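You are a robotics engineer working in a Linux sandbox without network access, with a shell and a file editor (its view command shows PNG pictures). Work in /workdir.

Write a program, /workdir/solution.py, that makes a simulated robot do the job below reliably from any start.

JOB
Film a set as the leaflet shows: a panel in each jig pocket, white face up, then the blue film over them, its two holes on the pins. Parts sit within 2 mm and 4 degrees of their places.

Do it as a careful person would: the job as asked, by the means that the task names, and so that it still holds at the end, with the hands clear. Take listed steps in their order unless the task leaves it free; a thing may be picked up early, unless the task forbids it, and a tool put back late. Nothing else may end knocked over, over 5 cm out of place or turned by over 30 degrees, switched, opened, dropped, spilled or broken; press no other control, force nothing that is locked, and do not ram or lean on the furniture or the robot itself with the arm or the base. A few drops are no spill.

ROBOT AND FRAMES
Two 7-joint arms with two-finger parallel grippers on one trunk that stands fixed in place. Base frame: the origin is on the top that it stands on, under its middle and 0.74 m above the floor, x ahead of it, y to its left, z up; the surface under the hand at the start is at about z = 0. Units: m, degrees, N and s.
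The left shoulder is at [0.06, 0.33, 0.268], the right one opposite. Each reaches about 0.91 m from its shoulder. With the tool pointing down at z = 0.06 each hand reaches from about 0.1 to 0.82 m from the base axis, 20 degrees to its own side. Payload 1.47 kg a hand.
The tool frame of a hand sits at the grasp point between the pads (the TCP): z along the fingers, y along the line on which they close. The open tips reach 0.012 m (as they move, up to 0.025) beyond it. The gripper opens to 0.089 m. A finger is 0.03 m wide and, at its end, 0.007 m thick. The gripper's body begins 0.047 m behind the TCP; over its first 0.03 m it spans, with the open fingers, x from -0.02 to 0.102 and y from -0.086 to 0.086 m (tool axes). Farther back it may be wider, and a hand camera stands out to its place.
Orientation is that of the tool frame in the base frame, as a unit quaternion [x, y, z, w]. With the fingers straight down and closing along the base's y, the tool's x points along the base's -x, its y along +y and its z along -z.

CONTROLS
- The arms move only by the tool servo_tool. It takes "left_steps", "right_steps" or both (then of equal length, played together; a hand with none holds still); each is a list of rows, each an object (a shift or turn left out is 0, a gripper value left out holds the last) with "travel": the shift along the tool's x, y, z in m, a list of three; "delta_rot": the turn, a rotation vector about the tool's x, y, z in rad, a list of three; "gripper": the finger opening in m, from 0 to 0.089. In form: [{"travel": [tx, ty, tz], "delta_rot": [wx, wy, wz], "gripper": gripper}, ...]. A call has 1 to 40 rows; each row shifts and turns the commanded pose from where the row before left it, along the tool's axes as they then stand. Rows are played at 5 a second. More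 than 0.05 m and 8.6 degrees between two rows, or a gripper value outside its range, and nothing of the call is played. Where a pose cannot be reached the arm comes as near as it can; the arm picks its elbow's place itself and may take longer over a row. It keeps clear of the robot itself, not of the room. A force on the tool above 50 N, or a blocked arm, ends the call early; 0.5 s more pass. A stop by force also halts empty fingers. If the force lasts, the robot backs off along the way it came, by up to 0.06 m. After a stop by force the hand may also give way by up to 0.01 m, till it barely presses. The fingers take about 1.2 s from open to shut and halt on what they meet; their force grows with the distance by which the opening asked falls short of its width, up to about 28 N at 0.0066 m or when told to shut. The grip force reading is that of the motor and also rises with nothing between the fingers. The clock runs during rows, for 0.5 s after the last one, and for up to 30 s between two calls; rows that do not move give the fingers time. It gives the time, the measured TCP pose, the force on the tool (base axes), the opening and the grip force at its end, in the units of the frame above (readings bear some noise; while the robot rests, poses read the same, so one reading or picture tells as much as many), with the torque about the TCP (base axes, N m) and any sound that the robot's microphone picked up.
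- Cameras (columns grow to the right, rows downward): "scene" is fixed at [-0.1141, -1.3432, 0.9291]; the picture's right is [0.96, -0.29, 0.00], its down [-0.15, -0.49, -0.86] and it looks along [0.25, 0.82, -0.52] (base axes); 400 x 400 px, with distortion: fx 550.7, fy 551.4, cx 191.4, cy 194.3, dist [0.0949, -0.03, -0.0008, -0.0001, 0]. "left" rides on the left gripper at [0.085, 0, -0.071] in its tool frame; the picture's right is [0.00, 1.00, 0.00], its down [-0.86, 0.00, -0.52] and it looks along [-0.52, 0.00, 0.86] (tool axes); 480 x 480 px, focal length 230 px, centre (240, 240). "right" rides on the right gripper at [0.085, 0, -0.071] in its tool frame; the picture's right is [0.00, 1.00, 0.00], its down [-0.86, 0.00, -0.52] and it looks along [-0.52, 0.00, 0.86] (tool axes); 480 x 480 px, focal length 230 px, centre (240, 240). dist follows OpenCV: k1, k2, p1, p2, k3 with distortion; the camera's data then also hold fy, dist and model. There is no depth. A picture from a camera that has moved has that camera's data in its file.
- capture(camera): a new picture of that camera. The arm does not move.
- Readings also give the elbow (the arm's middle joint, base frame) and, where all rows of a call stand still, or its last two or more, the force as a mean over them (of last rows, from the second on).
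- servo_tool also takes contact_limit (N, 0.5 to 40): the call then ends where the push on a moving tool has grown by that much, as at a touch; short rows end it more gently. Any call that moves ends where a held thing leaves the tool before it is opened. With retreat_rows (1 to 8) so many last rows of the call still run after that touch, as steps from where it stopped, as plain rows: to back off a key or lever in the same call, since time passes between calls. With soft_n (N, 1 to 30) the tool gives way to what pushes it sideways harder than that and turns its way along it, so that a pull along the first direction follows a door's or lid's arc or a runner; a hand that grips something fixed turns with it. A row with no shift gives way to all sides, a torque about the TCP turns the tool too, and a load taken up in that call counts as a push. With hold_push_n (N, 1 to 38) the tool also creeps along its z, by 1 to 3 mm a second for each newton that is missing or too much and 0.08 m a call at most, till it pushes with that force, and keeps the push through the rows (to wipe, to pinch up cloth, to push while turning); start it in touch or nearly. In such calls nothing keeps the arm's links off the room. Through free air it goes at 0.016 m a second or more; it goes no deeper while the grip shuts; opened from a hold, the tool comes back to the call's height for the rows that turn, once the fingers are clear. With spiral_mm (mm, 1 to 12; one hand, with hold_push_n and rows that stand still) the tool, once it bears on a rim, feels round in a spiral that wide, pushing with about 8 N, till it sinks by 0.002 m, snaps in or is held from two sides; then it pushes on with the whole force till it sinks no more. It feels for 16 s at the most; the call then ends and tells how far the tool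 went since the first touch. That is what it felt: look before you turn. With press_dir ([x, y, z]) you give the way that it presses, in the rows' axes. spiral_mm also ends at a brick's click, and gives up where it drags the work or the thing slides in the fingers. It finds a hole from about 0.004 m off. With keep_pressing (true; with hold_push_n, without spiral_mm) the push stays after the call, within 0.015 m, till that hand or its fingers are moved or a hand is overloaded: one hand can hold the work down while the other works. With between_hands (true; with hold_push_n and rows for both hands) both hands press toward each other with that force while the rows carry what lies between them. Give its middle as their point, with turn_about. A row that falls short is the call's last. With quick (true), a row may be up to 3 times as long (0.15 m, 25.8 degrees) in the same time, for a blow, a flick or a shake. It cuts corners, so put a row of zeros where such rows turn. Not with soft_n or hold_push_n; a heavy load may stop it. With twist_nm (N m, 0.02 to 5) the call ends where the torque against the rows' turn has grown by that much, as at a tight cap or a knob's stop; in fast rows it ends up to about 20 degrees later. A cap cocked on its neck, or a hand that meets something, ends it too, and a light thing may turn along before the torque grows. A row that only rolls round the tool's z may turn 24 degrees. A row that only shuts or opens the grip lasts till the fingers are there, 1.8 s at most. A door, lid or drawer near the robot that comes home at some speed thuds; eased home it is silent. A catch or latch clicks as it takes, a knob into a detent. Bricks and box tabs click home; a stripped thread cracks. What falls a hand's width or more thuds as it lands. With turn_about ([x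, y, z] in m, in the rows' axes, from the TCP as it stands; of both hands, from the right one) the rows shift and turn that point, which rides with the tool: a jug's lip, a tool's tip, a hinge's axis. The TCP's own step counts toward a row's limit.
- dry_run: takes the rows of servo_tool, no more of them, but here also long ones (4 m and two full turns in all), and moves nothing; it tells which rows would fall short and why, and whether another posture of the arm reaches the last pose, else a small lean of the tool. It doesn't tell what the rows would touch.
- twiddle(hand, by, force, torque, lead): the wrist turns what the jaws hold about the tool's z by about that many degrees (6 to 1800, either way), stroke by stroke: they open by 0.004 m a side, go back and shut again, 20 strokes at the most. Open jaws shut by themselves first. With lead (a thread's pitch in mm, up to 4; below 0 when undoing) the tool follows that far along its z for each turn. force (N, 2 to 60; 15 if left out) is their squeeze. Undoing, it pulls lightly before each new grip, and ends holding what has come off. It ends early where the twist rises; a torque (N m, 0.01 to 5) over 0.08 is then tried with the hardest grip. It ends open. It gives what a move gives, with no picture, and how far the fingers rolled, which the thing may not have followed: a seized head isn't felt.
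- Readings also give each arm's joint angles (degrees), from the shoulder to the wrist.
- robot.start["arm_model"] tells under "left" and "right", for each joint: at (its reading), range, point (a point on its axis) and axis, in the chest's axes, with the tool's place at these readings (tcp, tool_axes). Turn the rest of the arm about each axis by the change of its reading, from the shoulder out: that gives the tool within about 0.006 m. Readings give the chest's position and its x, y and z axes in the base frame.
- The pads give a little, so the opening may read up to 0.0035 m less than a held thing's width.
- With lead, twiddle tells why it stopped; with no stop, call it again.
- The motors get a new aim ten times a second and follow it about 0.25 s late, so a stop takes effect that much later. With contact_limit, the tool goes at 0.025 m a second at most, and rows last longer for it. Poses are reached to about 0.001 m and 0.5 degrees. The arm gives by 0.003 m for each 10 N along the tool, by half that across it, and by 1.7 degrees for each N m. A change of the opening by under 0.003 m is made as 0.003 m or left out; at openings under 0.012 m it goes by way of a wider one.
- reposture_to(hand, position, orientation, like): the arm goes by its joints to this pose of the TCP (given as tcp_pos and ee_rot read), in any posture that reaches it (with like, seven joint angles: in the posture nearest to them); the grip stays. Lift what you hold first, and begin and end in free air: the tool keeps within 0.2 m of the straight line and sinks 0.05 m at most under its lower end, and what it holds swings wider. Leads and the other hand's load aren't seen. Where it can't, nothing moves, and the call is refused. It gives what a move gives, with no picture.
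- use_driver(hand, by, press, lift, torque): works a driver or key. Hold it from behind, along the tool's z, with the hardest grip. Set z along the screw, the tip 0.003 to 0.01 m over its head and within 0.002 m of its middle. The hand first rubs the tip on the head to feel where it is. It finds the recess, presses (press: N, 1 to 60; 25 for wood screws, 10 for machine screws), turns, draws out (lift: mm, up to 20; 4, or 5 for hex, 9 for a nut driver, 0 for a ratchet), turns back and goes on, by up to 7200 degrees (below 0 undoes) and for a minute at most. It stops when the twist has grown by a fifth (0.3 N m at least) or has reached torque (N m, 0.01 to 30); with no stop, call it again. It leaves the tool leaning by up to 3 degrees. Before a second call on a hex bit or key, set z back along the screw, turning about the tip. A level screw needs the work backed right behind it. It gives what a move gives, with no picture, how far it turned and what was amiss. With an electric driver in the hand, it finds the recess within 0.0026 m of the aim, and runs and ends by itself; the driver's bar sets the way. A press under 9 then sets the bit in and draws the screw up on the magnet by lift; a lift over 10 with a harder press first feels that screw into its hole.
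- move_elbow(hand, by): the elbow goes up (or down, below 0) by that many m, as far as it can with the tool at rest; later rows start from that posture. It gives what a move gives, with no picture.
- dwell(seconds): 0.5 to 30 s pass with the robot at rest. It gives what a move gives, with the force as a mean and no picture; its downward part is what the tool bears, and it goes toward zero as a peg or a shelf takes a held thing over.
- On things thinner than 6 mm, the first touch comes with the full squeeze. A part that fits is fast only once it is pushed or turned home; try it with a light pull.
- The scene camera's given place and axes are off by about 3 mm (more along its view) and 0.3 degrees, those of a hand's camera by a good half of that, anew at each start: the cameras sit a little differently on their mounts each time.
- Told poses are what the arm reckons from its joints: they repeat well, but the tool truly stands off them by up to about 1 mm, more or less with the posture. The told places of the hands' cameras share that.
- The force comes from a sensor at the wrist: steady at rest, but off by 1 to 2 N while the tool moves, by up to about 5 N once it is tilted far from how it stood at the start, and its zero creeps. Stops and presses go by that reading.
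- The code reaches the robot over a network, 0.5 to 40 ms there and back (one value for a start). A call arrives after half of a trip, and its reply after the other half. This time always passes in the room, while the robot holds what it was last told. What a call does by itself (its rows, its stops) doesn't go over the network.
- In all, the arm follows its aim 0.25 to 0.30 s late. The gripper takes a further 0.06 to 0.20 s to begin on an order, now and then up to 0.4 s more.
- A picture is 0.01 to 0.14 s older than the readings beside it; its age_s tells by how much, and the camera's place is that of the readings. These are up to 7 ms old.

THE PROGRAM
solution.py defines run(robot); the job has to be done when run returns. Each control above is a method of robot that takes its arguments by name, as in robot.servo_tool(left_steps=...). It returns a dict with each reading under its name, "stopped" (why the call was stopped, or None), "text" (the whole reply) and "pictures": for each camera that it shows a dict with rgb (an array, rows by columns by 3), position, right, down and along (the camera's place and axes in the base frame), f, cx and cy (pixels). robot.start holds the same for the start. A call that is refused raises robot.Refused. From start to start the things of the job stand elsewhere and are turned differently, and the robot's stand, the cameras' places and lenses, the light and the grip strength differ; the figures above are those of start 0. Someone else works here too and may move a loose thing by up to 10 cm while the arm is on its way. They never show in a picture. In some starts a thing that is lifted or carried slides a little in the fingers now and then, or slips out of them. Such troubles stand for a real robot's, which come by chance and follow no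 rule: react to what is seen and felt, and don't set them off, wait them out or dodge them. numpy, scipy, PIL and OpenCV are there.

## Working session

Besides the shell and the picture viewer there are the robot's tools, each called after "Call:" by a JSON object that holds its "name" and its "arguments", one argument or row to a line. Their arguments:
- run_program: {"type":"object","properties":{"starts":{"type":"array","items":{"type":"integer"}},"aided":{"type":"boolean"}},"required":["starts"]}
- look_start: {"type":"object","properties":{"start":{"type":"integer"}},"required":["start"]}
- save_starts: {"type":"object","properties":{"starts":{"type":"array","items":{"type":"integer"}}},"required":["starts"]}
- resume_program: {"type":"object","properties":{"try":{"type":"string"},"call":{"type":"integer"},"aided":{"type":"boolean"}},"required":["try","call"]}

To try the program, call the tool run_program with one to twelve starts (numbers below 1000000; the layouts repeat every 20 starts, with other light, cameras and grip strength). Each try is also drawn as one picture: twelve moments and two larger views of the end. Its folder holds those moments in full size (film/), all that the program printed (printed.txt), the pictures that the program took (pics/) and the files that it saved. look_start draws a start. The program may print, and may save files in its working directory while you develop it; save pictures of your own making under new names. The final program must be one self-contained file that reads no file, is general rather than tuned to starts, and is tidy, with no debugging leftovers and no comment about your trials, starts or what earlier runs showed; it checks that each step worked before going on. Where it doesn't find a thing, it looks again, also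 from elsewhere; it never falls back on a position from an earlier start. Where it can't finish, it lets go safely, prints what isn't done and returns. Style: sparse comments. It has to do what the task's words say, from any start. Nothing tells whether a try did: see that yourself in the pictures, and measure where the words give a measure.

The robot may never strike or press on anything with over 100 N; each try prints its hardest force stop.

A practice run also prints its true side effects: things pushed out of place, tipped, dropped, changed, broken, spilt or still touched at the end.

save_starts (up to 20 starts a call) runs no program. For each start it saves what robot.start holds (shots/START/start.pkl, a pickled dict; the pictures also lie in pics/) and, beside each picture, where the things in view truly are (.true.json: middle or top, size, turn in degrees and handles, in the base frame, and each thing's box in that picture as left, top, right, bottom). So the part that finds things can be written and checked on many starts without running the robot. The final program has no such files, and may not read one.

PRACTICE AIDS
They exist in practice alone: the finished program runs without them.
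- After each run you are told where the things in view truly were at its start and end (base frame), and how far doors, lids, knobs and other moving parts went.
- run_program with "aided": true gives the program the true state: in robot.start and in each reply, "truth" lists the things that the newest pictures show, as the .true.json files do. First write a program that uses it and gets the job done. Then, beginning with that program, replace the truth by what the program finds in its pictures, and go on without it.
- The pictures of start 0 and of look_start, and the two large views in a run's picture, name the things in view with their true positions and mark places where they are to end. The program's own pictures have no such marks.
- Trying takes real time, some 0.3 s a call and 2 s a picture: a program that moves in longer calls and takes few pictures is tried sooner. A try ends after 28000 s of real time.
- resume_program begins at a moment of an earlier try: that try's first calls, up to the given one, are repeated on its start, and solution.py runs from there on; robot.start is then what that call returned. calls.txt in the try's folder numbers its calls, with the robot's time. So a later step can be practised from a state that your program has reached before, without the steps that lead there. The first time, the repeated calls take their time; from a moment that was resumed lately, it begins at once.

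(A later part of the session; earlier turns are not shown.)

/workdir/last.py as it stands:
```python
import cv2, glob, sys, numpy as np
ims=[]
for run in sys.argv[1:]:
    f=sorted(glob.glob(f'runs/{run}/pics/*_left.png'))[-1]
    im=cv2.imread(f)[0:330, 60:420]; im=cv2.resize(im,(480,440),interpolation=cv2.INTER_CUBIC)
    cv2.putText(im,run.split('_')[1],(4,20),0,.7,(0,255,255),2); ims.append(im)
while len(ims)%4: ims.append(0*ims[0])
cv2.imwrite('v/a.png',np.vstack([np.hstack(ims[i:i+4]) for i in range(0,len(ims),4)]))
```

Call:
{"name": "run_program", "arguments": {
  "starts": [140,141,142,143,144,145,146,147,148,149]
}}

```text
start 140: the program ran to its end; ended at 286 s after 209 calls; force stops 0; side effects: none; picture: runs/115_start140/film.png
truly, at the start (base frame, m): framed light panel middle [0.409, 0.145, 0.014], turned -87.0 degrees; framed light panel middle [0.417, 0.051, 0.014], turned -95.0 degrees; framed light panel middle [0.345, 0.151, 0.014], turned -95.0 degrees; framed light panel middle [0.358, 0.05, 0.014], turned -92.0 degrees; framed light panel middle [0.276, 0.148, 0.014], turned -92.0 degrees; framed light panel middle [0.287, 0.05, 0.014], turned -88.0 degrees; blue tabbed film middle [0.259, -0.183, 0.022], turned -69.0 degrees; filming leaflet middle [0.603, -0.077, 0.133], turned -88.0 degrees
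truly, at the end (base frame, m): framed light panel middle [0.409, 0.145, 0.014], turned -87.0 degrees; framed light panel middle [0.417, 0.051, 0.014], turned -95.0 degrees; framed light panel middle [0.345, 0.151, 0.014], turned -95.0 degrees; framed light panel middle [0.358, 0.05, 0.014], turned -92.0 degrees; framed light panel middle [0.276, 0.148, 0.014], turned -92.0 degrees; framed light panel middle [0.287, 0.05, 0.014], turned -88.0 degrees; blue tabbed film middle [0.259, -0.18, 0.023], turned -69.0 degrees
Not done: the panels are not all seated and the film is not on the pins (the film could not be laid out beside the jig).

start 141: the program ran to its end; ended at 414 s after 348 calls; force stops 0; side effects: none; picture: runs/115_start141/film.png
truly, at the start (base frame, m): framed light panel middle [0.424, 0.295, 0.014], turned -95.0 degrees; framed light panel middle [0.417, 0.199, 0.014], turned -90.0 degrees; framed light panel middle [0.349, 0.302, 0.014], turned -92.0 degrees; framed light panel middle [0.351, 0.198, 0.014], turned -93.0 degrees; framed light panel middle [0.285, 0.297, 0.014], turned -86.0 degrees; framed light panel middle [0.282, 0.197, 0.014], turned -90.0 degrees; blue tabbed film middle [0.216, -0.538, 0.013], turned 99.0 degrees; filming leaflet middle [0.592, -0.114, 0.133], turned -97.0 degrees
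truly, at the end (base frame, m): blue tabbed film middle [0.35, -0.02, 0.029], turned -90.0 degrees
Done: six panels are seated and the film lies on both pins.

start 142: the program ran to its end; ended at 377 s after 310 calls; force stops 0; side effects: none; picture: runs/115_start142/film.png
truly, at the start (base frame, m): framed light panel middle [0.419, 0.251, 0.014], turned -90.0 degrees; framed light panel middle [0.417, 0.155, 0.014], turned -80.0 degrees; framed light panel middle [0.349, 0.252, 0.014], turned -92.0 degrees; framed light panel middle [0.346, 0.157, 0.014], turned -94.0 degrees; framed light panel middle [0.283, 0.252, 0.014], turned -88.0 degrees; framed light panel middle [0.286, 0.153, 0.014], turned -92.0 degrees; blue tabbed film middle [0.618, -0.46, 0.013], turned -6.0 degrees; filming leaflet middle [0.625, -0.053, 0.133], turned -89.0 degrees
truly, at the end (base frame, m): blue tabbed film middle [0.351, -0.071, 0.028], turned -90.0 degrees
Done: six panels are seated and the film lies on both pins.

start 143: the program ran to its end; ended at 367 s after 313 calls; force stops 0; side effects: none; picture: runs/115_start143/film.png
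truly, at the start (base frame, m): framed light panel middle [0.419, 0.151, 0.014], turned -90.0 degrees; framed light panel middle [0.419, 0.049, 0.014], turned -90.0 degrees; framed light panel middle [0.344, 0.147, 0.014], turned -91.0 degrees; framed light panel middle [0.35, 0.046, 0.014], turned -91.0 degrees; framed light panel middle [0.283, 0.152, 0.014], turned -88.0 degrees; framed light panel middle [0.278, 0.057, 0.014], turned -95.0 degrees; blue tabbed film middle [0.153, -0.578, 0.013], turned 125.0 degrees; filming leaflet middle [0.61, -0.172, 0.133], turned -91.0 degrees
truly, at the end (base frame, m): blue tabbed film middle [0.351, -0.17, 0.028], turned -90.0 degrees
Done: six panels are seated and the film lies on both pins.

start 144: the program ran to its end; ended at 353 s after 299 calls; force stops 0; side effects: none; picture: runs/115_start144/film.png
truly, at the start (base frame, m): framed light panel middle [0.425, 0.45, 0.014], turned -96.0 degrees; framed light panel middle [0.411, 0.349, 0.014], turned -98.0 degrees; framed light panel middle [0.346, 0.447, 0.014], turned -84.0 degrees; framed light panel middle [0.35, 0.346, 0.014], turned -91.0 degrees; framed light panel middle [0.283, 0.452, 0.014], turned -88.0 degrees; framed light panel middle [0.271, 0.354, 0.014], turned -90.0 degrees; blue tabbed film middle [0.194, -0.142, 0.015], turned -103.0 degrees; filming leaflet middle [0.576, 0.062, 0.133], turned -90.0 degrees
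truly, at the end (base frame, m): blue tabbed film middle [0.35, 0.13, 0.028], turned -90.0 degrees
Done: six panels are seated and the film lies on both pins.

start 145: the program ran to its end; ended at 448 s after 401 calls; force stops 0; side effects: none; picture: runs/115_start145/film.png
truly, at the start (base frame, m): framed light panel middle [0.408, 0.147, 0.014], turned -89.0 degrees; framed light panel middle [0.409, 0.052, 0.014], turned -92.0 degrees; framed light panel middle [0.349, 0.153, 0.014], turned -92.0 degrees; framed light panel middle [0.35, 0.046, 0.014], turned -91.0 degrees; framed light panel middle [0.283, 0.152, 0.014], turned -88.0 degrees; framed light panel middle [0.284, 0.055, 0.014], turned -86.0 degrees; blue tabbed film middle [0.171, -0.493, 0.017], turned -10.0 degrees; filming leaflet middle [0.582, -0.263, 0.133], turned -92.0 degrees
truly, at the end (base frame, m): blue tabbed film middle [0.35, -0.169, 0.028], turned -90.0 degrees
Done: six panels are seated and the film lies on both pins.

start 146: the program ran to its end; ended at 391 s after 303 calls; force stops 0; side effects: none; picture: runs/115_start146/film.png
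truly, at the start (base frame, m): framed light panel middle [0.411, 0.292, 0.014], turned -91.0 degrees; framed light panel middle [0.417, 0.199, 0.014], turned -90.0 degrees; framed light panel middle [0.347, 0.299, 0.014], turned -87.0 degrees; framed light panel middle [0.357, 0.197, 0.014], turned -92.0 degrees; framed light panel middle [0.274, 0.298, 0.014], turned -91.0 degrees; framed light panel middle [0.282, 0.197, 0.014], turned -90.0 degrees; blue tabbed film middle [0.522, -0.535, 0.013], turned -73.0 degrees; filming leaflet middle [0.584, -0.137, 0.133], turned -89.0 degrees
truly, at the end (base frame, m): blue tabbed film middle [0.35, -0.021, 0.028], turned -90.0 degrees
Done: six panels are seated and the film lies on both pins.

start 147: the program ran to its end; ended at 360 s after 299 calls; force stops 0; side effects: none; picture: runs/115_start147/film.png
truly, at the start (base frame, m): framed light panel middle [0.423, 0.449, 0.014], turned -89.0 degrees; framed light panel middle [0.414, 0.356, 0.014], turned -87.0 degrees; framed light panel middle [0.349, 0.452, 0.014], turned -92.0 degrees; framed light panel middle [0.35, 0.346, 0.014], turned -91.0 degrees; framed light panel middle [0.283, 0.452, 0.014], turned -88.0 degrees; framed light panel middle [0.279, 0.351, 0.014], turned -93.0 degrees; blue tabbed film middle [0.595, -0.35, 0.013], turned 155.0 degrees; filming leaflet middle [0.616, 0.171, 0.133], turned -92.0 degrees
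truly, at the end (base frame, m): blue tabbed film middle [0.351, 0.13, 0.028], turned -90.0 degrees
Done: six panels are seated and the film lies on both pins.

start 148: the program ran to its end; ended at 378 s after 313 calls; force stops 0; side effects: none; picture: runs/115_start148/film.png
truly, at the start (base frame, m): framed light panel middle [0.369, 0.101, 0.014], turned -90.0 degrees; framed light panel middle [0.367, -0.001, 0.014], turned -90.0 degrees; framed light panel middle [0.299, 0.102, 0.014], turned -92.0 degrees; framed light panel middle [0.3, -0.004, 0.014], turned -91.0 degrees; framed light panel middle [0.236, 0.096, 0.014], turned -89.0 degrees; framed light panel middle [0.232, -0.003, 0.014], turned -90.0 degrees; blue tabbed film middle [0.022, -0.554, 0.013], turned 149.0 degrees; filming leaflet middle [0.521, -0.139, 0.133], turned -90.0 degrees
truly, at the end (base frame, m): blue tabbed film middle [0.3, -0.221, 0.028], turned -90.0 degrees
Done: six panels are seated and the film lies on both pins.

start 149: the program ran to its end; ended at 356 s after 303 calls; force stops 0; side effects: none; picture: runs/115_start149/film.png
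truly, at the start (base frame, m): framed light panel middle [0.359, 0.245, 0.014], turned -92.0 degrees; framed light panel middle [0.367, 0.149, 0.014], turned -90.0 degrees; framed light panel middle [0.299, 0.252, 0.014], turned -92.0 degrees; framed light panel middle [0.296, 0.153, 0.014], turned -87.0 degrees; framed light panel middle [0.228, 0.252, 0.014], turned -92.0 degrees; framed light panel middle [0.232, 0.147, 0.014], turned -90.0 degrees; blue tabbed film middle [0.554, -0.449, 0.013], turned -154.0 degrees; filming leaflet middle [0.575, -0.023, 0.133], turned -92.0 degrees
truly, at the end (base frame, m): blue tabbed film middle [0.3, -0.07, 0.028], turned -90.0 degrees
Done: six panels are seated and the film lies on both pins.
```

```bash
cd /workdir && python last.py 115_start14{1,2,3,4,5,6,7,8,9}
```

```text
(no output)
```

View /workdir/v/a.png

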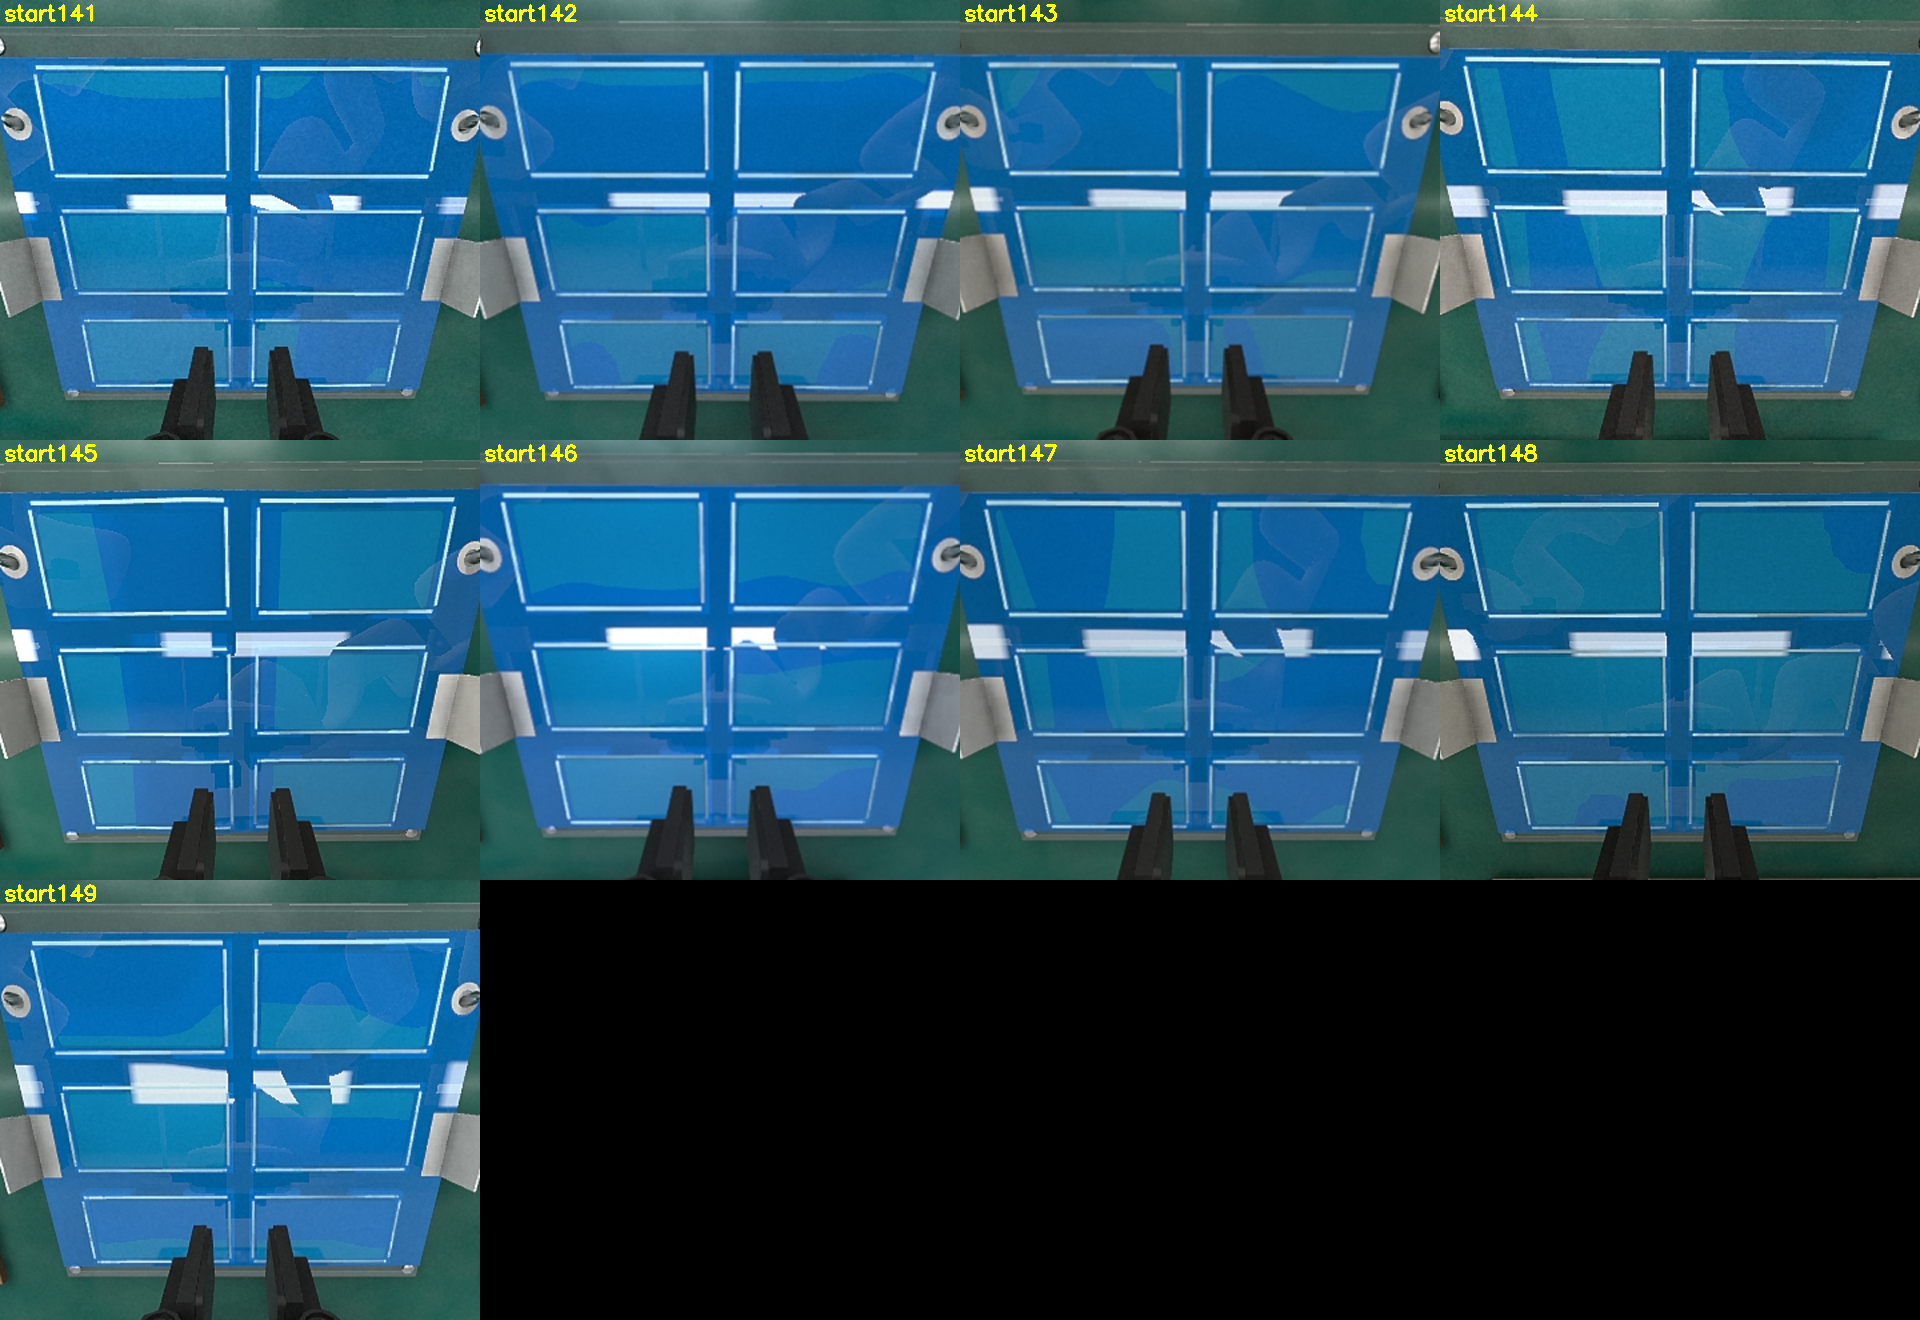

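Call:
{"name": "run_program", "arguments": {
  "starts": [150,151,152,153,154,155,156,157,158,159]
}}

```text
start 150: the program ran to its end; ended at 701 s after 532 calls; force stops 0; side effects: none; picture: runs/116_start150/film.png
truly, at the start (base frame, m): framed light panel middle [0.369, 0.201, 0.014], turned -90.0 degrees; framed light panel middle [0.364, 0.105, 0.014], turned -83.0 degrees; framed light panel middle [0.292, 0.2, 0.014], turned -90.0 degrees; framed light panel middle [0.305, 0.102, 0.014], turned -86.0 degrees; framed light panel middle [0.228, 0.203, 0.014], turned -89.0 degrees; framed light panel middle [0.246, 0.106, 0.014], turned -92.0 degrees; blue tabbed film middle [0.03, -0.561, 0.013], turned -135.0 degrees; filming leaflet middle [0.533, -0.071, 0.133], turned -95.0 degrees
truly, at the end (base frame, m): framed light panel middle [0.369, 0.201, 0.014], turned -90.0 degrees; framed light panel middle [0.355, -0.074, 0.014], turned -90.0 degrees; framed light panel middle [0.292, 0.2, 0.014], turned -90.0 degrees; framed light panel middle [0.3, -0.166, 0.014], turned -90.0 degrees; framed light panel middle [0.228, 0.203, 0.014], turned -89.0 degrees; framed light panel middle [0.3, -0.073, 0.014], turned -90.0 degrees; blue tabbed film middle [0.03, -0.561, 0.013], turned -135.0 degrees
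Not done: the panels are not all seated and the film is not on the pins (5 of the pockets could not be filled).

start 151: the program ran to its end; ended at 448 s after 358 calls; force stops 0; side effects: none; picture: runs/116_start151/film.png
truly, at the start (base frame, m): framed light panel middle [0.418, 0.351, 0.014], turned -90.0 degrees; framed light panel middle [0.415, 0.253, 0.014], turned -94.0 degrees; framed light panel middle [0.349, 0.353, 0.014], turned -92.0 degrees; framed light panel middle [0.35, 0.246, 0.014], turned -91.0 degrees; framed light panel middle [0.277, 0.343, 0.014], turned -84.0 degrees; framed light panel middle [0.282, 0.247, 0.014], turned -90.0 degrees; blue tabbed film middle [0.56, -0.441, 0.013], turned -44.0 degrees; filming leaflet middle [0.573, 0.041, 0.133], turned -91.0 degrees
truly, at the end (base frame, m): blue tabbed film middle [0.351, 0.03, 0.028], turned -90.0 degrees
Done: six panels are seated and the film lies on both pins.

start 152: the program ran to its end; ended at 407 s after 335 calls; force stops 0; side effects: none; picture: runs/116_start152/film.png
truly, at the start (base frame, m): framed light panel middle [0.419, 0.151, 0.014], turned -90.0 degrees; framed light panel middle [0.425, 0.051, 0.014], turned -85.0 degrees; framed light panel middle [0.359, 0.145, 0.014], turned -88.0 degrees; framed light panel middle [0.343, 0.047, 0.014], turned -91.0 degrees; framed light panel middle [0.295, 0.147, 0.014], turned -92.0 degrees; framed light panel middle [0.282, 0.047, 0.014], turned -90.0 degrees; blue tabbed film middle [0.166, -0.55, 0.013], turned -71.0 degrees; filming leaflet middle [0.586, -0.151, 0.133], turned -95.0 degrees
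truly, at the end (base frame, m): blue tabbed film middle [0.351, -0.17, 0.028], turned -90.0 degrees
Done: six panels are seated and the film lies on both pins.

start 153: the program ran to its end; ended at 491 s after 423 calls; force stops 0; side effects: none; picture: runs/116_start153/film.png
truly, at the start (base frame, m): framed light panel middle [0.419, 0.351, 0.014], turned -90.0 degrees; framed light panel middle [0.429, 0.249, 0.014], turned -91.0 degrees; framed light panel middle [0.349, 0.352, 0.014], turned -92.0 degrees; framed light panel middle [0.348, 0.253, 0.014], turned -92.0 degrees; framed light panel middle [0.283, 0.352, 0.014], turned -88.0 degrees; framed light panel middle [0.278, 0.255, 0.014], turned -97.0 degrees; blue tabbed film middle [0.222, -0.357, 0.015], turned 95.0 degrees; filming leaflet middle [0.574, 0.011, 0.133], turned -89.0 degrees
truly, at the end (base frame, m): blue tabbed film middle [0.351, 0.03, 0.028], turned -90.0 degrees
Done: six panels are seated and the film lies on both pins.

start 154: the program ran to its end; ended at 874 s after 616 calls; force stops 0; side effects: fs film on the floor; picture: runs/116_start154/film.png
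truly, at the start (base frame, m): framed light panel middle [0.319, 0.295, 0.014], turned -86.0 degrees; framed light panel middle [0.317, 0.199, 0.014], turned -90.0 degrees; framed light panel middle [0.253, 0.297, 0.014], turned -91.0 degrees; framed light panel middle [0.255, 0.199, 0.014], turned -86.0 degrees; framed light panel middle [0.19, 0.298, 0.014], turned -90.0 degrees; framed light panel middle [0.185, 0.196, 0.014], turned -91.0 degrees; blue tabbed film middle [0.409, -0.361, 0.016], turned -7.0 degrees; filming leaflet middle [0.487, 0.015, 0.133], turned -91.0 degrees
truly, at the end (base frame, m): framed light panel middle [0.305, 0.027, 0.014], turned -90.0 degrees; framed light panel middle [0.306, -0.066, 0.014], turned -90.0 degrees; framed light panel middle [0.25, 0.026, 0.014], turned -90.0 degrees
Not done: the film is not on the pins (the film was not found lying flat).

start 155: the program ran to its end; ended at 442 s after 396 calls; force stops 0; side effects: none; picture: runs/116_start155/film.png
truly, at the start (base frame, m): framed light panel middle [0.419, 0.251, 0.014], turned -90.0 degrees; framed light panel middle [0.415, 0.155, 0.014], turned -88.0 degrees; framed light panel middle [0.349, 0.253, 0.014], turned -92.0 degrees; framed light panel middle [0.349, 0.152, 0.014], turned -95.0 degrees; framed light panel middle [0.283, 0.252, 0.014], turned -88.0 degrees; framed light panel middle [0.288, 0.148, 0.014], turned -90.0 degrees; blue tabbed film middle [0.465, -0.599, 0.013], turned -2.0 degrees; filming leaflet middle [0.596, -0.095, 0.133], turned -89.0 degrees
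truly, at the end (base frame, m): blue tabbed film middle [0.35, -0.071, 0.028], turned -90.0 degrees
Done: six panels are seated and the film lies on both pins.

start 156: the program ran to its end; ended at 397 s after 387 calls; force stops 0; side effects: none; picture: runs/116_start156/film.png
truly, at the start (base frame, m): framed light panel middle [0.428, 0.351, 0.014], turned -88.0 degrees; framed light panel middle [0.417, 0.249, 0.014], turned -90.0 degrees; framed light panel middle [0.361, 0.348, 0.014], turned -99.0 degrees; framed light panel middle [0.35, 0.246, 0.014], turned -91.0 degrees; framed light panel middle [0.276, 0.349, 0.014], turned -81.0 degrees; framed light panel middle [0.293, 0.248, 0.014], turned -85.0 degrees; blue tabbed film middle [0.436, -0.498, 0.013], turned -160.0 degrees; filming leaflet middle [0.606, -0.019, 0.133], turned -88.0 degrees
truly, at the end (base frame, m): blue tabbed film middle [0.35, 0.029, 0.029], turned -90.0 degrees
Done: six panels are seated and the film lies on both pins.

start 157: the program ran to its end; ended at 385 s after 308 calls; force stops 0; side effects: none; picture: runs/116_start157/film.png
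truly, at the start (base frame, m): framed light panel middle [0.36, 0.196, 0.014], turned -85.0 degrees; framed light panel middle [0.373, 0.1, 0.014], turned -87.0 degrees; framed light panel middle [0.299, 0.202, 0.014], turned -92.0 degrees; framed light panel middle [0.3, 0.096, 0.014], turned -91.0 degrees; framed light panel middle [0.239, 0.197, 0.014], turned -92.0 degrees; framed light panel middle [0.233, 0.101, 0.014], turned -90.0 degrees; blue tabbed film middle [0.021, -0.545, 0.013], turned 133.0 degrees; filming leaflet middle [0.551, -0.078, 0.133], turned -85.0 degrees
truly, at the end (base frame, m): blue tabbed film middle [0.301, -0.12, 0.028], turned -90.0 degrees
Done: six panels are seated and the film lies on both pins.

start 158: the program ran to its end; ended at 379 s after 320 calls; force stops 0; side effects: none; picture: runs/116_start158/film.png
truly, at the start (base frame, m): framed light panel middle [0.414, 0.145, 0.014], turned -87.0 degrees; framed light panel middle [0.429, 0.047, 0.014], turned -92.0 degrees; framed light panel middle [0.349, 0.153, 0.014], turned -92.0 degrees; framed light panel middle [0.35, 0.046, 0.014], turned -91.0 degrees; framed light panel middle [0.293, 0.153, 0.014], turned -90.0 degrees; framed light panel middle [0.289, 0.047, 0.014], turned -88.0 degrees; blue tabbed film middle [0.145, -0.473, 0.016], turned 2.0 degrees; filming leaflet middle [0.581, -0.099, 0.133], turned -88.0 degrees
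truly, at the end (base frame, m): blue tabbed film middle [0.351, -0.17, 0.028], turned -90.0 degrees
Done: six panels are seated and the film lies on both pins.

start 159: the program ran to its end; ended at 401 s after 331 calls; force stops 0; side effects: none; picture: runs/116_start159/film.png
truly, at the start (base frame, m): framed light panel middle [0.328, 0.244, 0.014], turned -88.0 degrees; framed light panel middle [0.317, 0.149, 0.014], turned -90.0 degrees; framed light panel middle [0.249, 0.252, 0.014], turned -92.0 degrees; framed light panel middle [0.261, 0.154, 0.014], turned -93.0 degrees; framed light panel middle [0.186, 0.246, 0.014], turned -93.0 degrees; framed light panel middle [0.176, 0.148, 0.014], turned -82.0 degrees; blue tabbed film middle [-0.013, -0.539, 0.013], turned -34.0 degrees; filming leaflet middle [0.488, -0.019, 0.133], turned -86.0 degrees
truly, at the end (base frame, m): blue tabbed film middle [0.251, -0.07, 0.028], turned -90.0 degrees
Done: six panels are seated and the film lies on both pins.
```

```bash
cd /workdir && cat sheet_of.py; cat parts/view.py parts/jig.py; ls runs/116_start150/pics/*.png | wc -l
```

```text
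import cv2, glob, sys, numpy as np
run, lo, hi = sys.argv[1], int(sys.argv[2]), int(sys.argv[3])
cols, size = (int(sys.argv[4]), int(sys.argv[5])) if len(sys.argv) > 4 else (6, 320)
fs=[f for f in sorted(glob.glob(f'runs/{run}/pics/*.png')) if lo <= int(f.split('/')[-1][:3]) <= hi]
ims=[]
for f in fs:
    im=cv2.resize(cv2.imread(f),(size,size)); cv2.putText(im,f.split('/')[-1][:-4],(4,18),0,.6,(0,255,255),2); ims.append(im)
while len(ims)%cols: ims.append(0*ims[0])
cv2.imwrite('v/a.png',np.vstack([np.hstack(ims[i:i+cols]) for i in range(0,len(ims),cols)]))
"""Lays six light panels into the jig's pockets, then the blue film over them on the jig's pins."""
import itertools
from collections import namedtuple
from contextlib import suppress

import cv2
import numpy as np
from scipy.ndimage import gaussian_filter1d
from scipy.optimize import least_squares
from scipy.spatial.transform import Rotation as Rot

UP = np.array([0.0, 0.0, 1.0])
CAMERA_PLACE = np.array([0.085, 0.0, -0.071])
CAMERA_AXES = np.array([[0, 1, 0], [-0.8563, 0, -0.5165], [-0.5165, 0, 0.8563]])


def turn(yaw):
    return Rot.from_euler('z', yaw, degrees=True)


def down(yaw=0.0, pitch=0.0, roll=0.0):
    """Tool orientation with the fingers down; at yaw 0 the camera is on the robot's side."""
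    return turn(yaw) * Rot.from_quat([0, 1, 0, 0]) * Rot.from_euler('YX', [pitch, roll], degrees=True)


def wrap(angle, period=360.0):
    return (angle + period / 2) % period - period / 2


def attitude(pose):
    """A pose is (x, y, z, yaw), with two tilts after that if the thing isn't level."""
    return Rot.from_euler('ZYX', [*pose[3:], 0, 0][:3], degrees=True)


def place(pose, points):
    return attitude(pose).apply(points) + np.asarray(pose[:3])


def pose_of(position, rot):
    return np.concatenate([position, rot.as_euler('ZYX', degrees=True)])


def tip_reach(opening):
    """How far the fingertips stand out beyond the TCP."""
    return np.sqrt(0.0539 ** 2 - (opening / 2 - 0.0095) ** 2) - 0.0287


def box_corners(xs, ys, zs):
    return np.array([[x, y, z] for x in xs for y in ys for z in zs], float)


class View:
    """A hand camera's picture. `mount` is how far the camera truly sits off its told place, in its own axes."""

    def __init__(self, pic, tool, opening, mount):
        self.rgb = np.ascontiguousarray(pic['rgb'][:, :, :3])
        self.grey = self.rgb.min(axis=2).astype(np.float32)
        _, green, blue = cv2.split(cv2.GaussianBlur(self.rgb.astype(np.float32), (0, 0), 0.7))
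        self.blue = np.clip((blue - green) / (blue + 10), 0.02, 0.18) / 0.16 - 0.125
        self.f, self.centre = pic['f'], np.array([pic['cx'], pic['cy']]) - 0.5
        self.axes = np.array([pic['right'], pic['down'], pic['along']], float)
        self.pos = pic['position'] + mount @ self.axes
        self.tcp, self.rot = tool
        self.free = self.unhidden(opening)

    def project(self, points):
        local = (np.asarray(points) - self.pos) @ self.axes.T
        return self.centre + self.f * local[..., :2] / np.maximum(local[..., 2:], 1e-4)

    def ray(self, pixel):
        flat = (np.asarray(pixel, float) - self.centre) / self.f
        return np.concatenate([flat, np.ones_like(flat[..., :1])], axis=-1) @ self.axes

    def on_plane(self, pixel, z):
        ray = self.ray(pixel)
        return self.pos + ray * (z - self.pos[2]) / np.minimum(ray[..., 2:], -1e-3)

    def outline(self, points):
        """Mask of the pixels that the convex hull of some points covers."""
        mask = np.zeros(self.grey.shape, np.uint8)
        hull = cv2.convexHull(np.clip(self.project(points), -5000, 5000).round().astype(np.int32))
        return cv2.fillConvexPoly(mask, hull, 1) > 0

    def unhidden(self, opening):
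        half, tip = opening / 2, tip_reach(opening)
        hidden = np.zeros(self.grey.shape, bool)
        hidden[392:] = True
        for side in (-1, 1):
            for ys, zs in (((half - 0.003, half + 0.010), (tip - 0.05, tip + 0.002)),
                           ((half - 0.003, half + 0.016), (tip - 0.05, tip - 0.015)),
                           ((half - 0.003, half + 0.024), (tip - 0.06, tip - 0.035)),
                           ((half, 0.09), (tip - 0.075, tip - 0.055))):
                part = box_corners((-0.017, 0.018), side * np.array(ys), zs)
                hidden |= self.outline(self.tcp + self.rot.apply(part))
        return (~hidden).astype(np.float32)

    def sample(self, image, points):
        pixels = self.project(points).astype(np.float32)
        return cv2.remap(image, pixels[..., 0], pixels[..., 1], cv2.INTER_LINEAR)


class Grid:
    """A level raster in the base frame: rows run along its x, columns along its y."""

    def __init__(self, pose, half, cell):
        self.pose, self.cell = np.array(pose, float), cell
        self.middle = np.round(np.array(half) / cell)
        rows, cols = np.indices((2 * self.middle + 1).astype(int))
        self.points = self.at(rows.ravel(), cols.ravel()).reshape(*rows.shape, 3)

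    def at(self, row, col):
        return place(self.pose, np.stack([row - self.middle[0], col - self.middle[1], 0 * row], axis=-1) * self.cell)


def edge_pixels(view, points, along):
    """Pixels of points on edges, and the picture's direction across each edge."""
    pixels = view.project(points)
    tangent = view.project(points + along * 0.001) - pixels
    return pixels, tangent[:, ::-1] * [1, -1] / (np.linalg.norm(tangent, axis=1, keepdims=True) + 1e-9)


def find_edges(view, image, points, normals, reach, least, free=None):
    """Seeks a fall in brightness along each normal: which have one, its pixel and its direction there."""
    count = 31
    offsets = np.linspace(-reach, reach, count)
    lines = points[:, None] + normals[:, None] * offsets[None, :, None]
    along = np.cross(normals, UP)[:, None] * 0.0008
    profile = np.mean([view.sample(image, lines + k * along) for k in (-1, 0, 1)], axis=0)
    seen = view.sample(view.free if free is None else free, lines).min(axis=1) > 0.99
    fall = -gaussian_filter1d(profile, 1.5, axis=1, order=1, mode='nearest')
    peak = fall.argmax(axis=1)
    weight = np.maximum(fall - 0.5 * fall.max(axis=1, keepdims=True), 0) + 1e-9
    weight *= np.abs(np.arange(count) - peak[:, None]) <= 6
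    found = points + normals * (weight @ offsets / weight.sum(axis=1))[:, None]
    good = seen & (peak > 1) & (peak < count - 2) & (profile[:, :4].mean(axis=1) - profile[:, -4:].mean(axis=1) > least)
    return good, *edge_pixels(view, found, np.cross(normals, UP))


def rectangle_edges(half_x, half_y, margin, spacing):
    """Points along the four sides of a level rectangle, with their outward normals."""
    points, normals = [], []
    for axis, (out, length) in enumerate(((half_x, half_y), (half_y, half_x))):
        for side in (-1, 1):
            for s in np.linspace(margin - length, length - margin, int(2 * (length - margin) / spacing) + 1):
                point, normal = np.zeros(3), np.zeros(3)
                point[axis], point[1 - axis], normal[axis] = side * out, s, side
                points.append(point)
                normals.append(normal)
    return np.array(points), np.array(normals)


# The jig: x runs away from the robot, z from the table. Each pocket is two lipped blocks.
POCKETS = np.array([[x, y, 0.015] for x in (0.056, 0.0, -0.056) for y in (0.0465, -0.0465)])
PLATE_TOP, FLOOR, LIP = 0.006, 0.012, 0.0144
BLOCK = (0.0225, 0.014)
PANEL_WIDTH, PANEL_LENGTH, FACE = 0.038, 0.077, (0.0179, 0.0374)


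def jig_edges():
    points, normals, tops = [], [], []
    for pocket in POCKETS:
        for side in (-1, 1):
            p, n = rectangle_edges(*BLOCK, 0.004, 0.004)
            points.append(p + [pocket[0], pocket[1] + side * 2 * BLOCK[1], 0])
            normals.append(n)
            tops.append(np.where(n[:, 1] == -side, FLOOR, LIP))
    return np.concatenate(points), np.concatenate(normals), np.concatenate(tops)


def match(grid, image, seen, template):
    """Best correlation of a template with the seen part of a raster, and where its middle then lies."""
    def total(values, weights):
        return cv2.filter2D(values * seen, -1, weights.astype(np.float32), borderType=cv2.BORDER_CONSTANT)

    whole = np.ones_like(template)
    count = np.maximum(total(1, whole), 1)
    mean, level = total(image, whole) / count, total(1, template) / count
    spread = (total(image ** 2, whole) / count - mean ** 2) * (total(1, template ** 2) / count - level ** 2)
    score = (total(image, template) / count - mean * level) / np.sqrt(np.maximum(spread, 1e-4)) * count / whole.size
    row, col = np.unravel_index(score.argmax(), score.shape)
    return score[row, col], grid.at(row, col)


def mosaic(views, grid, channel):
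    """Mean of a channel of some views on a raster, and where any of them sees it."""
    weights = [(view.sample(view.free, grid.points) > 0.99).astype(np.float32) for view in views]
    total = sum(view.sample(channel(view), grid.points) * w for view, w in zip(views, weights))
    return total / np.maximum(sum(weights), 1), np.minimum(sum(weights), 1)


def spot_jig(view):
    """Rough pose of the jig from the pattern of its pale blocks, with the score of that pattern."""
    best = (-1, None)
    brightness = np.log(view.rgb[:, :, 2].astype(np.float32) + 20)
    u, v = np.meshgrid(np.arange(-44, 45) * 0.002, np.arange(-48, 49) * 0.002, indexing='ij')
    off_u, off_v = (np.abs(wrap(u, 0.056)), np.abs(np.abs(np.abs(v) - 0.0465) - 0.028))
    template = 1.0 * ((off_u < BLOCK[0]) & (off_v < BLOCK[1]))
    for yaw in sorted(range(-24, 25, 4), key=abs):
        grid = Grid((0.32, -0.03, FLOOR, yaw), (0.3, 0.45), 0.002)
        image, seen = mosaic([view], grid, lambda view: brightness)
        score, middle = match(grid, image, seen, template)
        if score > best[0]:
            best = (score, np.array([middle[0], middle[1], 0.0, yaw]))
    return best


def fit_jig(view, pose, reaches=(0.003, 0.002), hidden=None):
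    """The jig's pose as this view has it, or None."""
    points, normals, tops = jig_edges()
    free = view.free if hidden is None else view.free * ~hidden
    pose = np.array(pose, float)
    for reach in reaches:
        outward = turn(pose[3]).apply(normals)
        facing = ((view.pos - place(pose, points)) * outward).sum(axis=1) > 0
        points[:, 2] = np.where(facing, PLATE_TOP, tops)
        good, pixels, across = find_edges(view, view.grey, place(pose, points), outward, reach, 18, free)
        if min((good & (normals[:, axis] != 0)).sum() for axis in (0, 1)) < 15:
            return None
        fit = least_squares(lambda q: ((view.project(place(q, points)) - pixels) * across).sum(axis=1)[good],
                            pose, loss='cauchy', f_scale=0.4, x_scale=[0.001, 0.001, 0.001, 1])
        pose = fit.x
    return pose if np.median(np.abs(fit.fun)) < 0.6 and abs(pose[2]) < 0.008 else None


def blocks_look_white(view, jig):
    """True if a picture of the empty jig is so bright that a panel wouldn't stand out from its pocket."""
    middles = [POCKETS + [0, side * 2 * BLOCK[1], FLOOR - POCKETS[0, 2]] for side in (-1, 1)]
    return np.median(view.sample(view.grey, place(jig, np.concatenate(middles))[None])) > 235


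def spot_panels(view, middle, half):
    """Poses of the white panel faces in a patch of the table."""
    grid = Grid((middle[0], middle[1], POCKETS[0, 2], 0), half, 0.001)
    image, seen = mosaic([view], grid, lambda view: view.grey)
    if not seen.any():
        return []
    found = []
    for level in (0.62, 0.8, 0.9):
        white = ((image > level * np.percentile(image[seen > 0], 99)) & (seen > 0)).astype(np.uint8)
        white = cv2.morphologyEx(white, cv2.MORPH_OPEN, np.ones((5, 5), np.uint8))
        for contour in cv2.findContours(white, cv2.RETR_EXTERNAL, cv2.CHAIN_APPROX_SIMPLE)[0]:
            (col, row), (width, length), angle = cv2.minAreaRect(contour)
            if width > length:
                width, length, angle = length, width, angle + 90
            if 30 < width < 45 and 64 < length < 86 and cv2.contourArea(contour) > 0.85 * width * length:
                pose = np.append(grid.at(row, col), wrap(90 - angle, 180))
                if all(np.linalg.norm(pose[:2] - other[:2]) > 0.02 for other in found):
                    found.append(pose)
    return found


def face_edges(view, points, normals, along, reach):
    """The first step down in brightness on the way out over a panel's rim."""
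    step, lag = np.linalg.norm(points.mean(axis=0) - view.pos) / view.f / 3, 8
    offsets = np.arange(-reach - lag * step, reach, step)
    lines = points[:, None] + normals[:, None] * offsets[None, :, None]
    profile = np.mean([view.sample(view.grey, lines + k * 3 * step * along[:, None]) for k in range(-3, 4)], axis=0) + 1
    margin = profile[:, lag:] / profile[:, :-lag] - 0.91
    first, rows = (margin < 0).argmax(axis=1), np.arange(len(points))
    before, after = margin[rows, first - 1], margin[rows, first]
    found = points + normals * (offsets[lag + first] + step * after / np.maximum(before - after, 1e-6))[:, None]
    return first > 0, *edge_pixels(view, found, along)


def fit_face(view, pose, reaches, firm):
    """Pose of a panel's white face, or None; `firm` weighs the height given, per mm."""
    points, normals = rectangle_edges(*FACE, 0.004, 0.002)
    given = np.array([*pose, 0, 0][:6], float)
    q = np.append(given, 0.0)
    for reach in reaches:
        rot = attitude(q[:6])
        along = rot.apply(np.cross(normals, UP))
        good, pixels, across = face_edges(view, place(q[:6], points), rot.apply(normals), along, reach)
        if good.sum() < 30:
            return None

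        def misfit(q):
            error = view.project(place(q[:6], points[good] + normals[good] * q[6])) - pixels[good]
            return np.concatenate([(error * across[good]).sum(axis=1),
                                   [(q[2] - given[2]) * 1000 * firm, q[6] * 3000], (q[4:6] - given[4:]) * 0.1])

        fit = least_squares(misfit, q, loss='soft_l1' if reach > 0.004 else 'cauchy', f_scale=0.5,
                            x_scale=[0.001, 0.001, 0.001, 1, 1, 1, 0.001])
        q = fit.x
    close = np.zeros(len(points), bool)
    close[good] = np.abs(fit.fun[:-4]) < 0.9
    sides = sorted(close[(normals == side).all(axis=1)].mean() for side in np.unique(normals, axis=0))
    middle = view.sample(view.grey, place(q[:6], np.outer(np.linspace(-0.033, 0.033, 17), [0, 1, 0]))[None])[0]
    even = np.abs(np.diff(np.log(middle + 1))).max() < 0.3
    tilted = np.abs(q[4:6] - given[4:]).max() > 2.5
    return q[:6] if sides[0] > (0.55 if tilted else 0.25) and sides[1] > 0.4 and even else None


def fit_panel(view, pose, firm=0.15):
    """Seeks a panel close to a pose first, so that a pocket's rim isn't taken for its own."""
    fit = fit_face(view, pose, (0.003, 0.002, 0.0012), firm)
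    return fit_face(view, pose, (0.011, 0.005, 0.003, 0.0015), firm) if fit is None else fit
155
```

View /workdir/runs/116_start154/film.png

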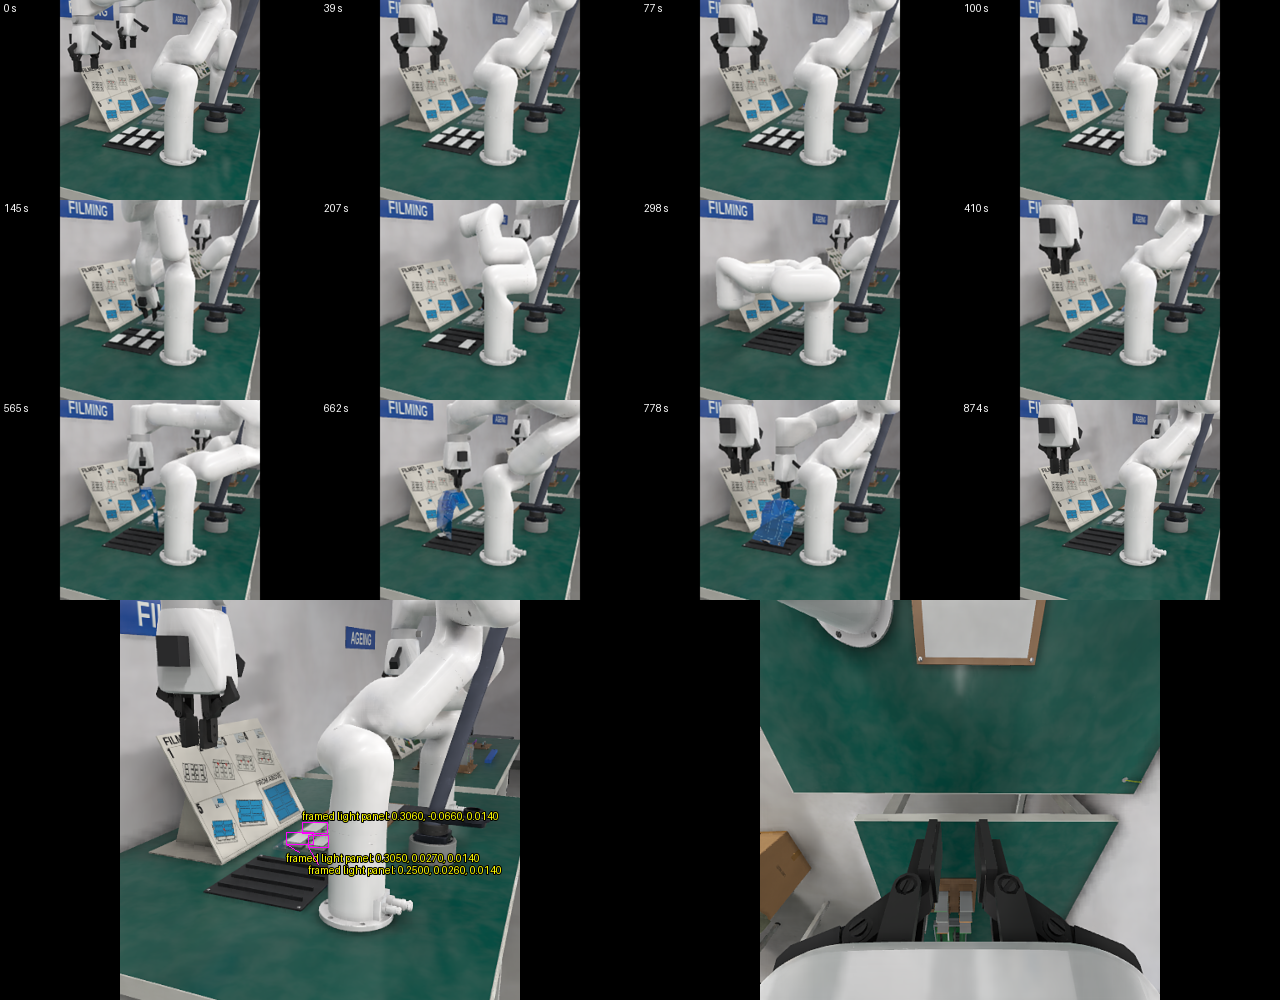

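```bash
cd /workdir && ls runs/116_start154/pics/*.png | sed 's#.*/##; s/.png//' | awk -F_ '$1>330' | tr '\n' ' '; echo; sed -n '1,3p' runs/116_start154/calls.txt | cut -c1-250; grep -nE "left the tool|stopped|short|reposture" runs/116_start154/calls.txt | cut -c1-220 | head -30
```

```text
382_right 386_left 394_left 396_left 403_right 405_right 451_left 453_left 460_left 462_left 469_right 472_right 515_left 517_left 524_left 526_left 533_right 535_right 641_left 643_left 647_right 649_right 651_right 653_right 657_left 661_right 663_right 668_left 
1 1.0 s servo_tool
2 9.0 s servo_tool
3 10.5 s move_elbow
162:162 238.2 s reposture_to
585:585 824.9 s reposture_to
```

```bash
cd /workdir && python sheet_of.py 116_start154 380 670 7 270
```

```text
(no output)
```

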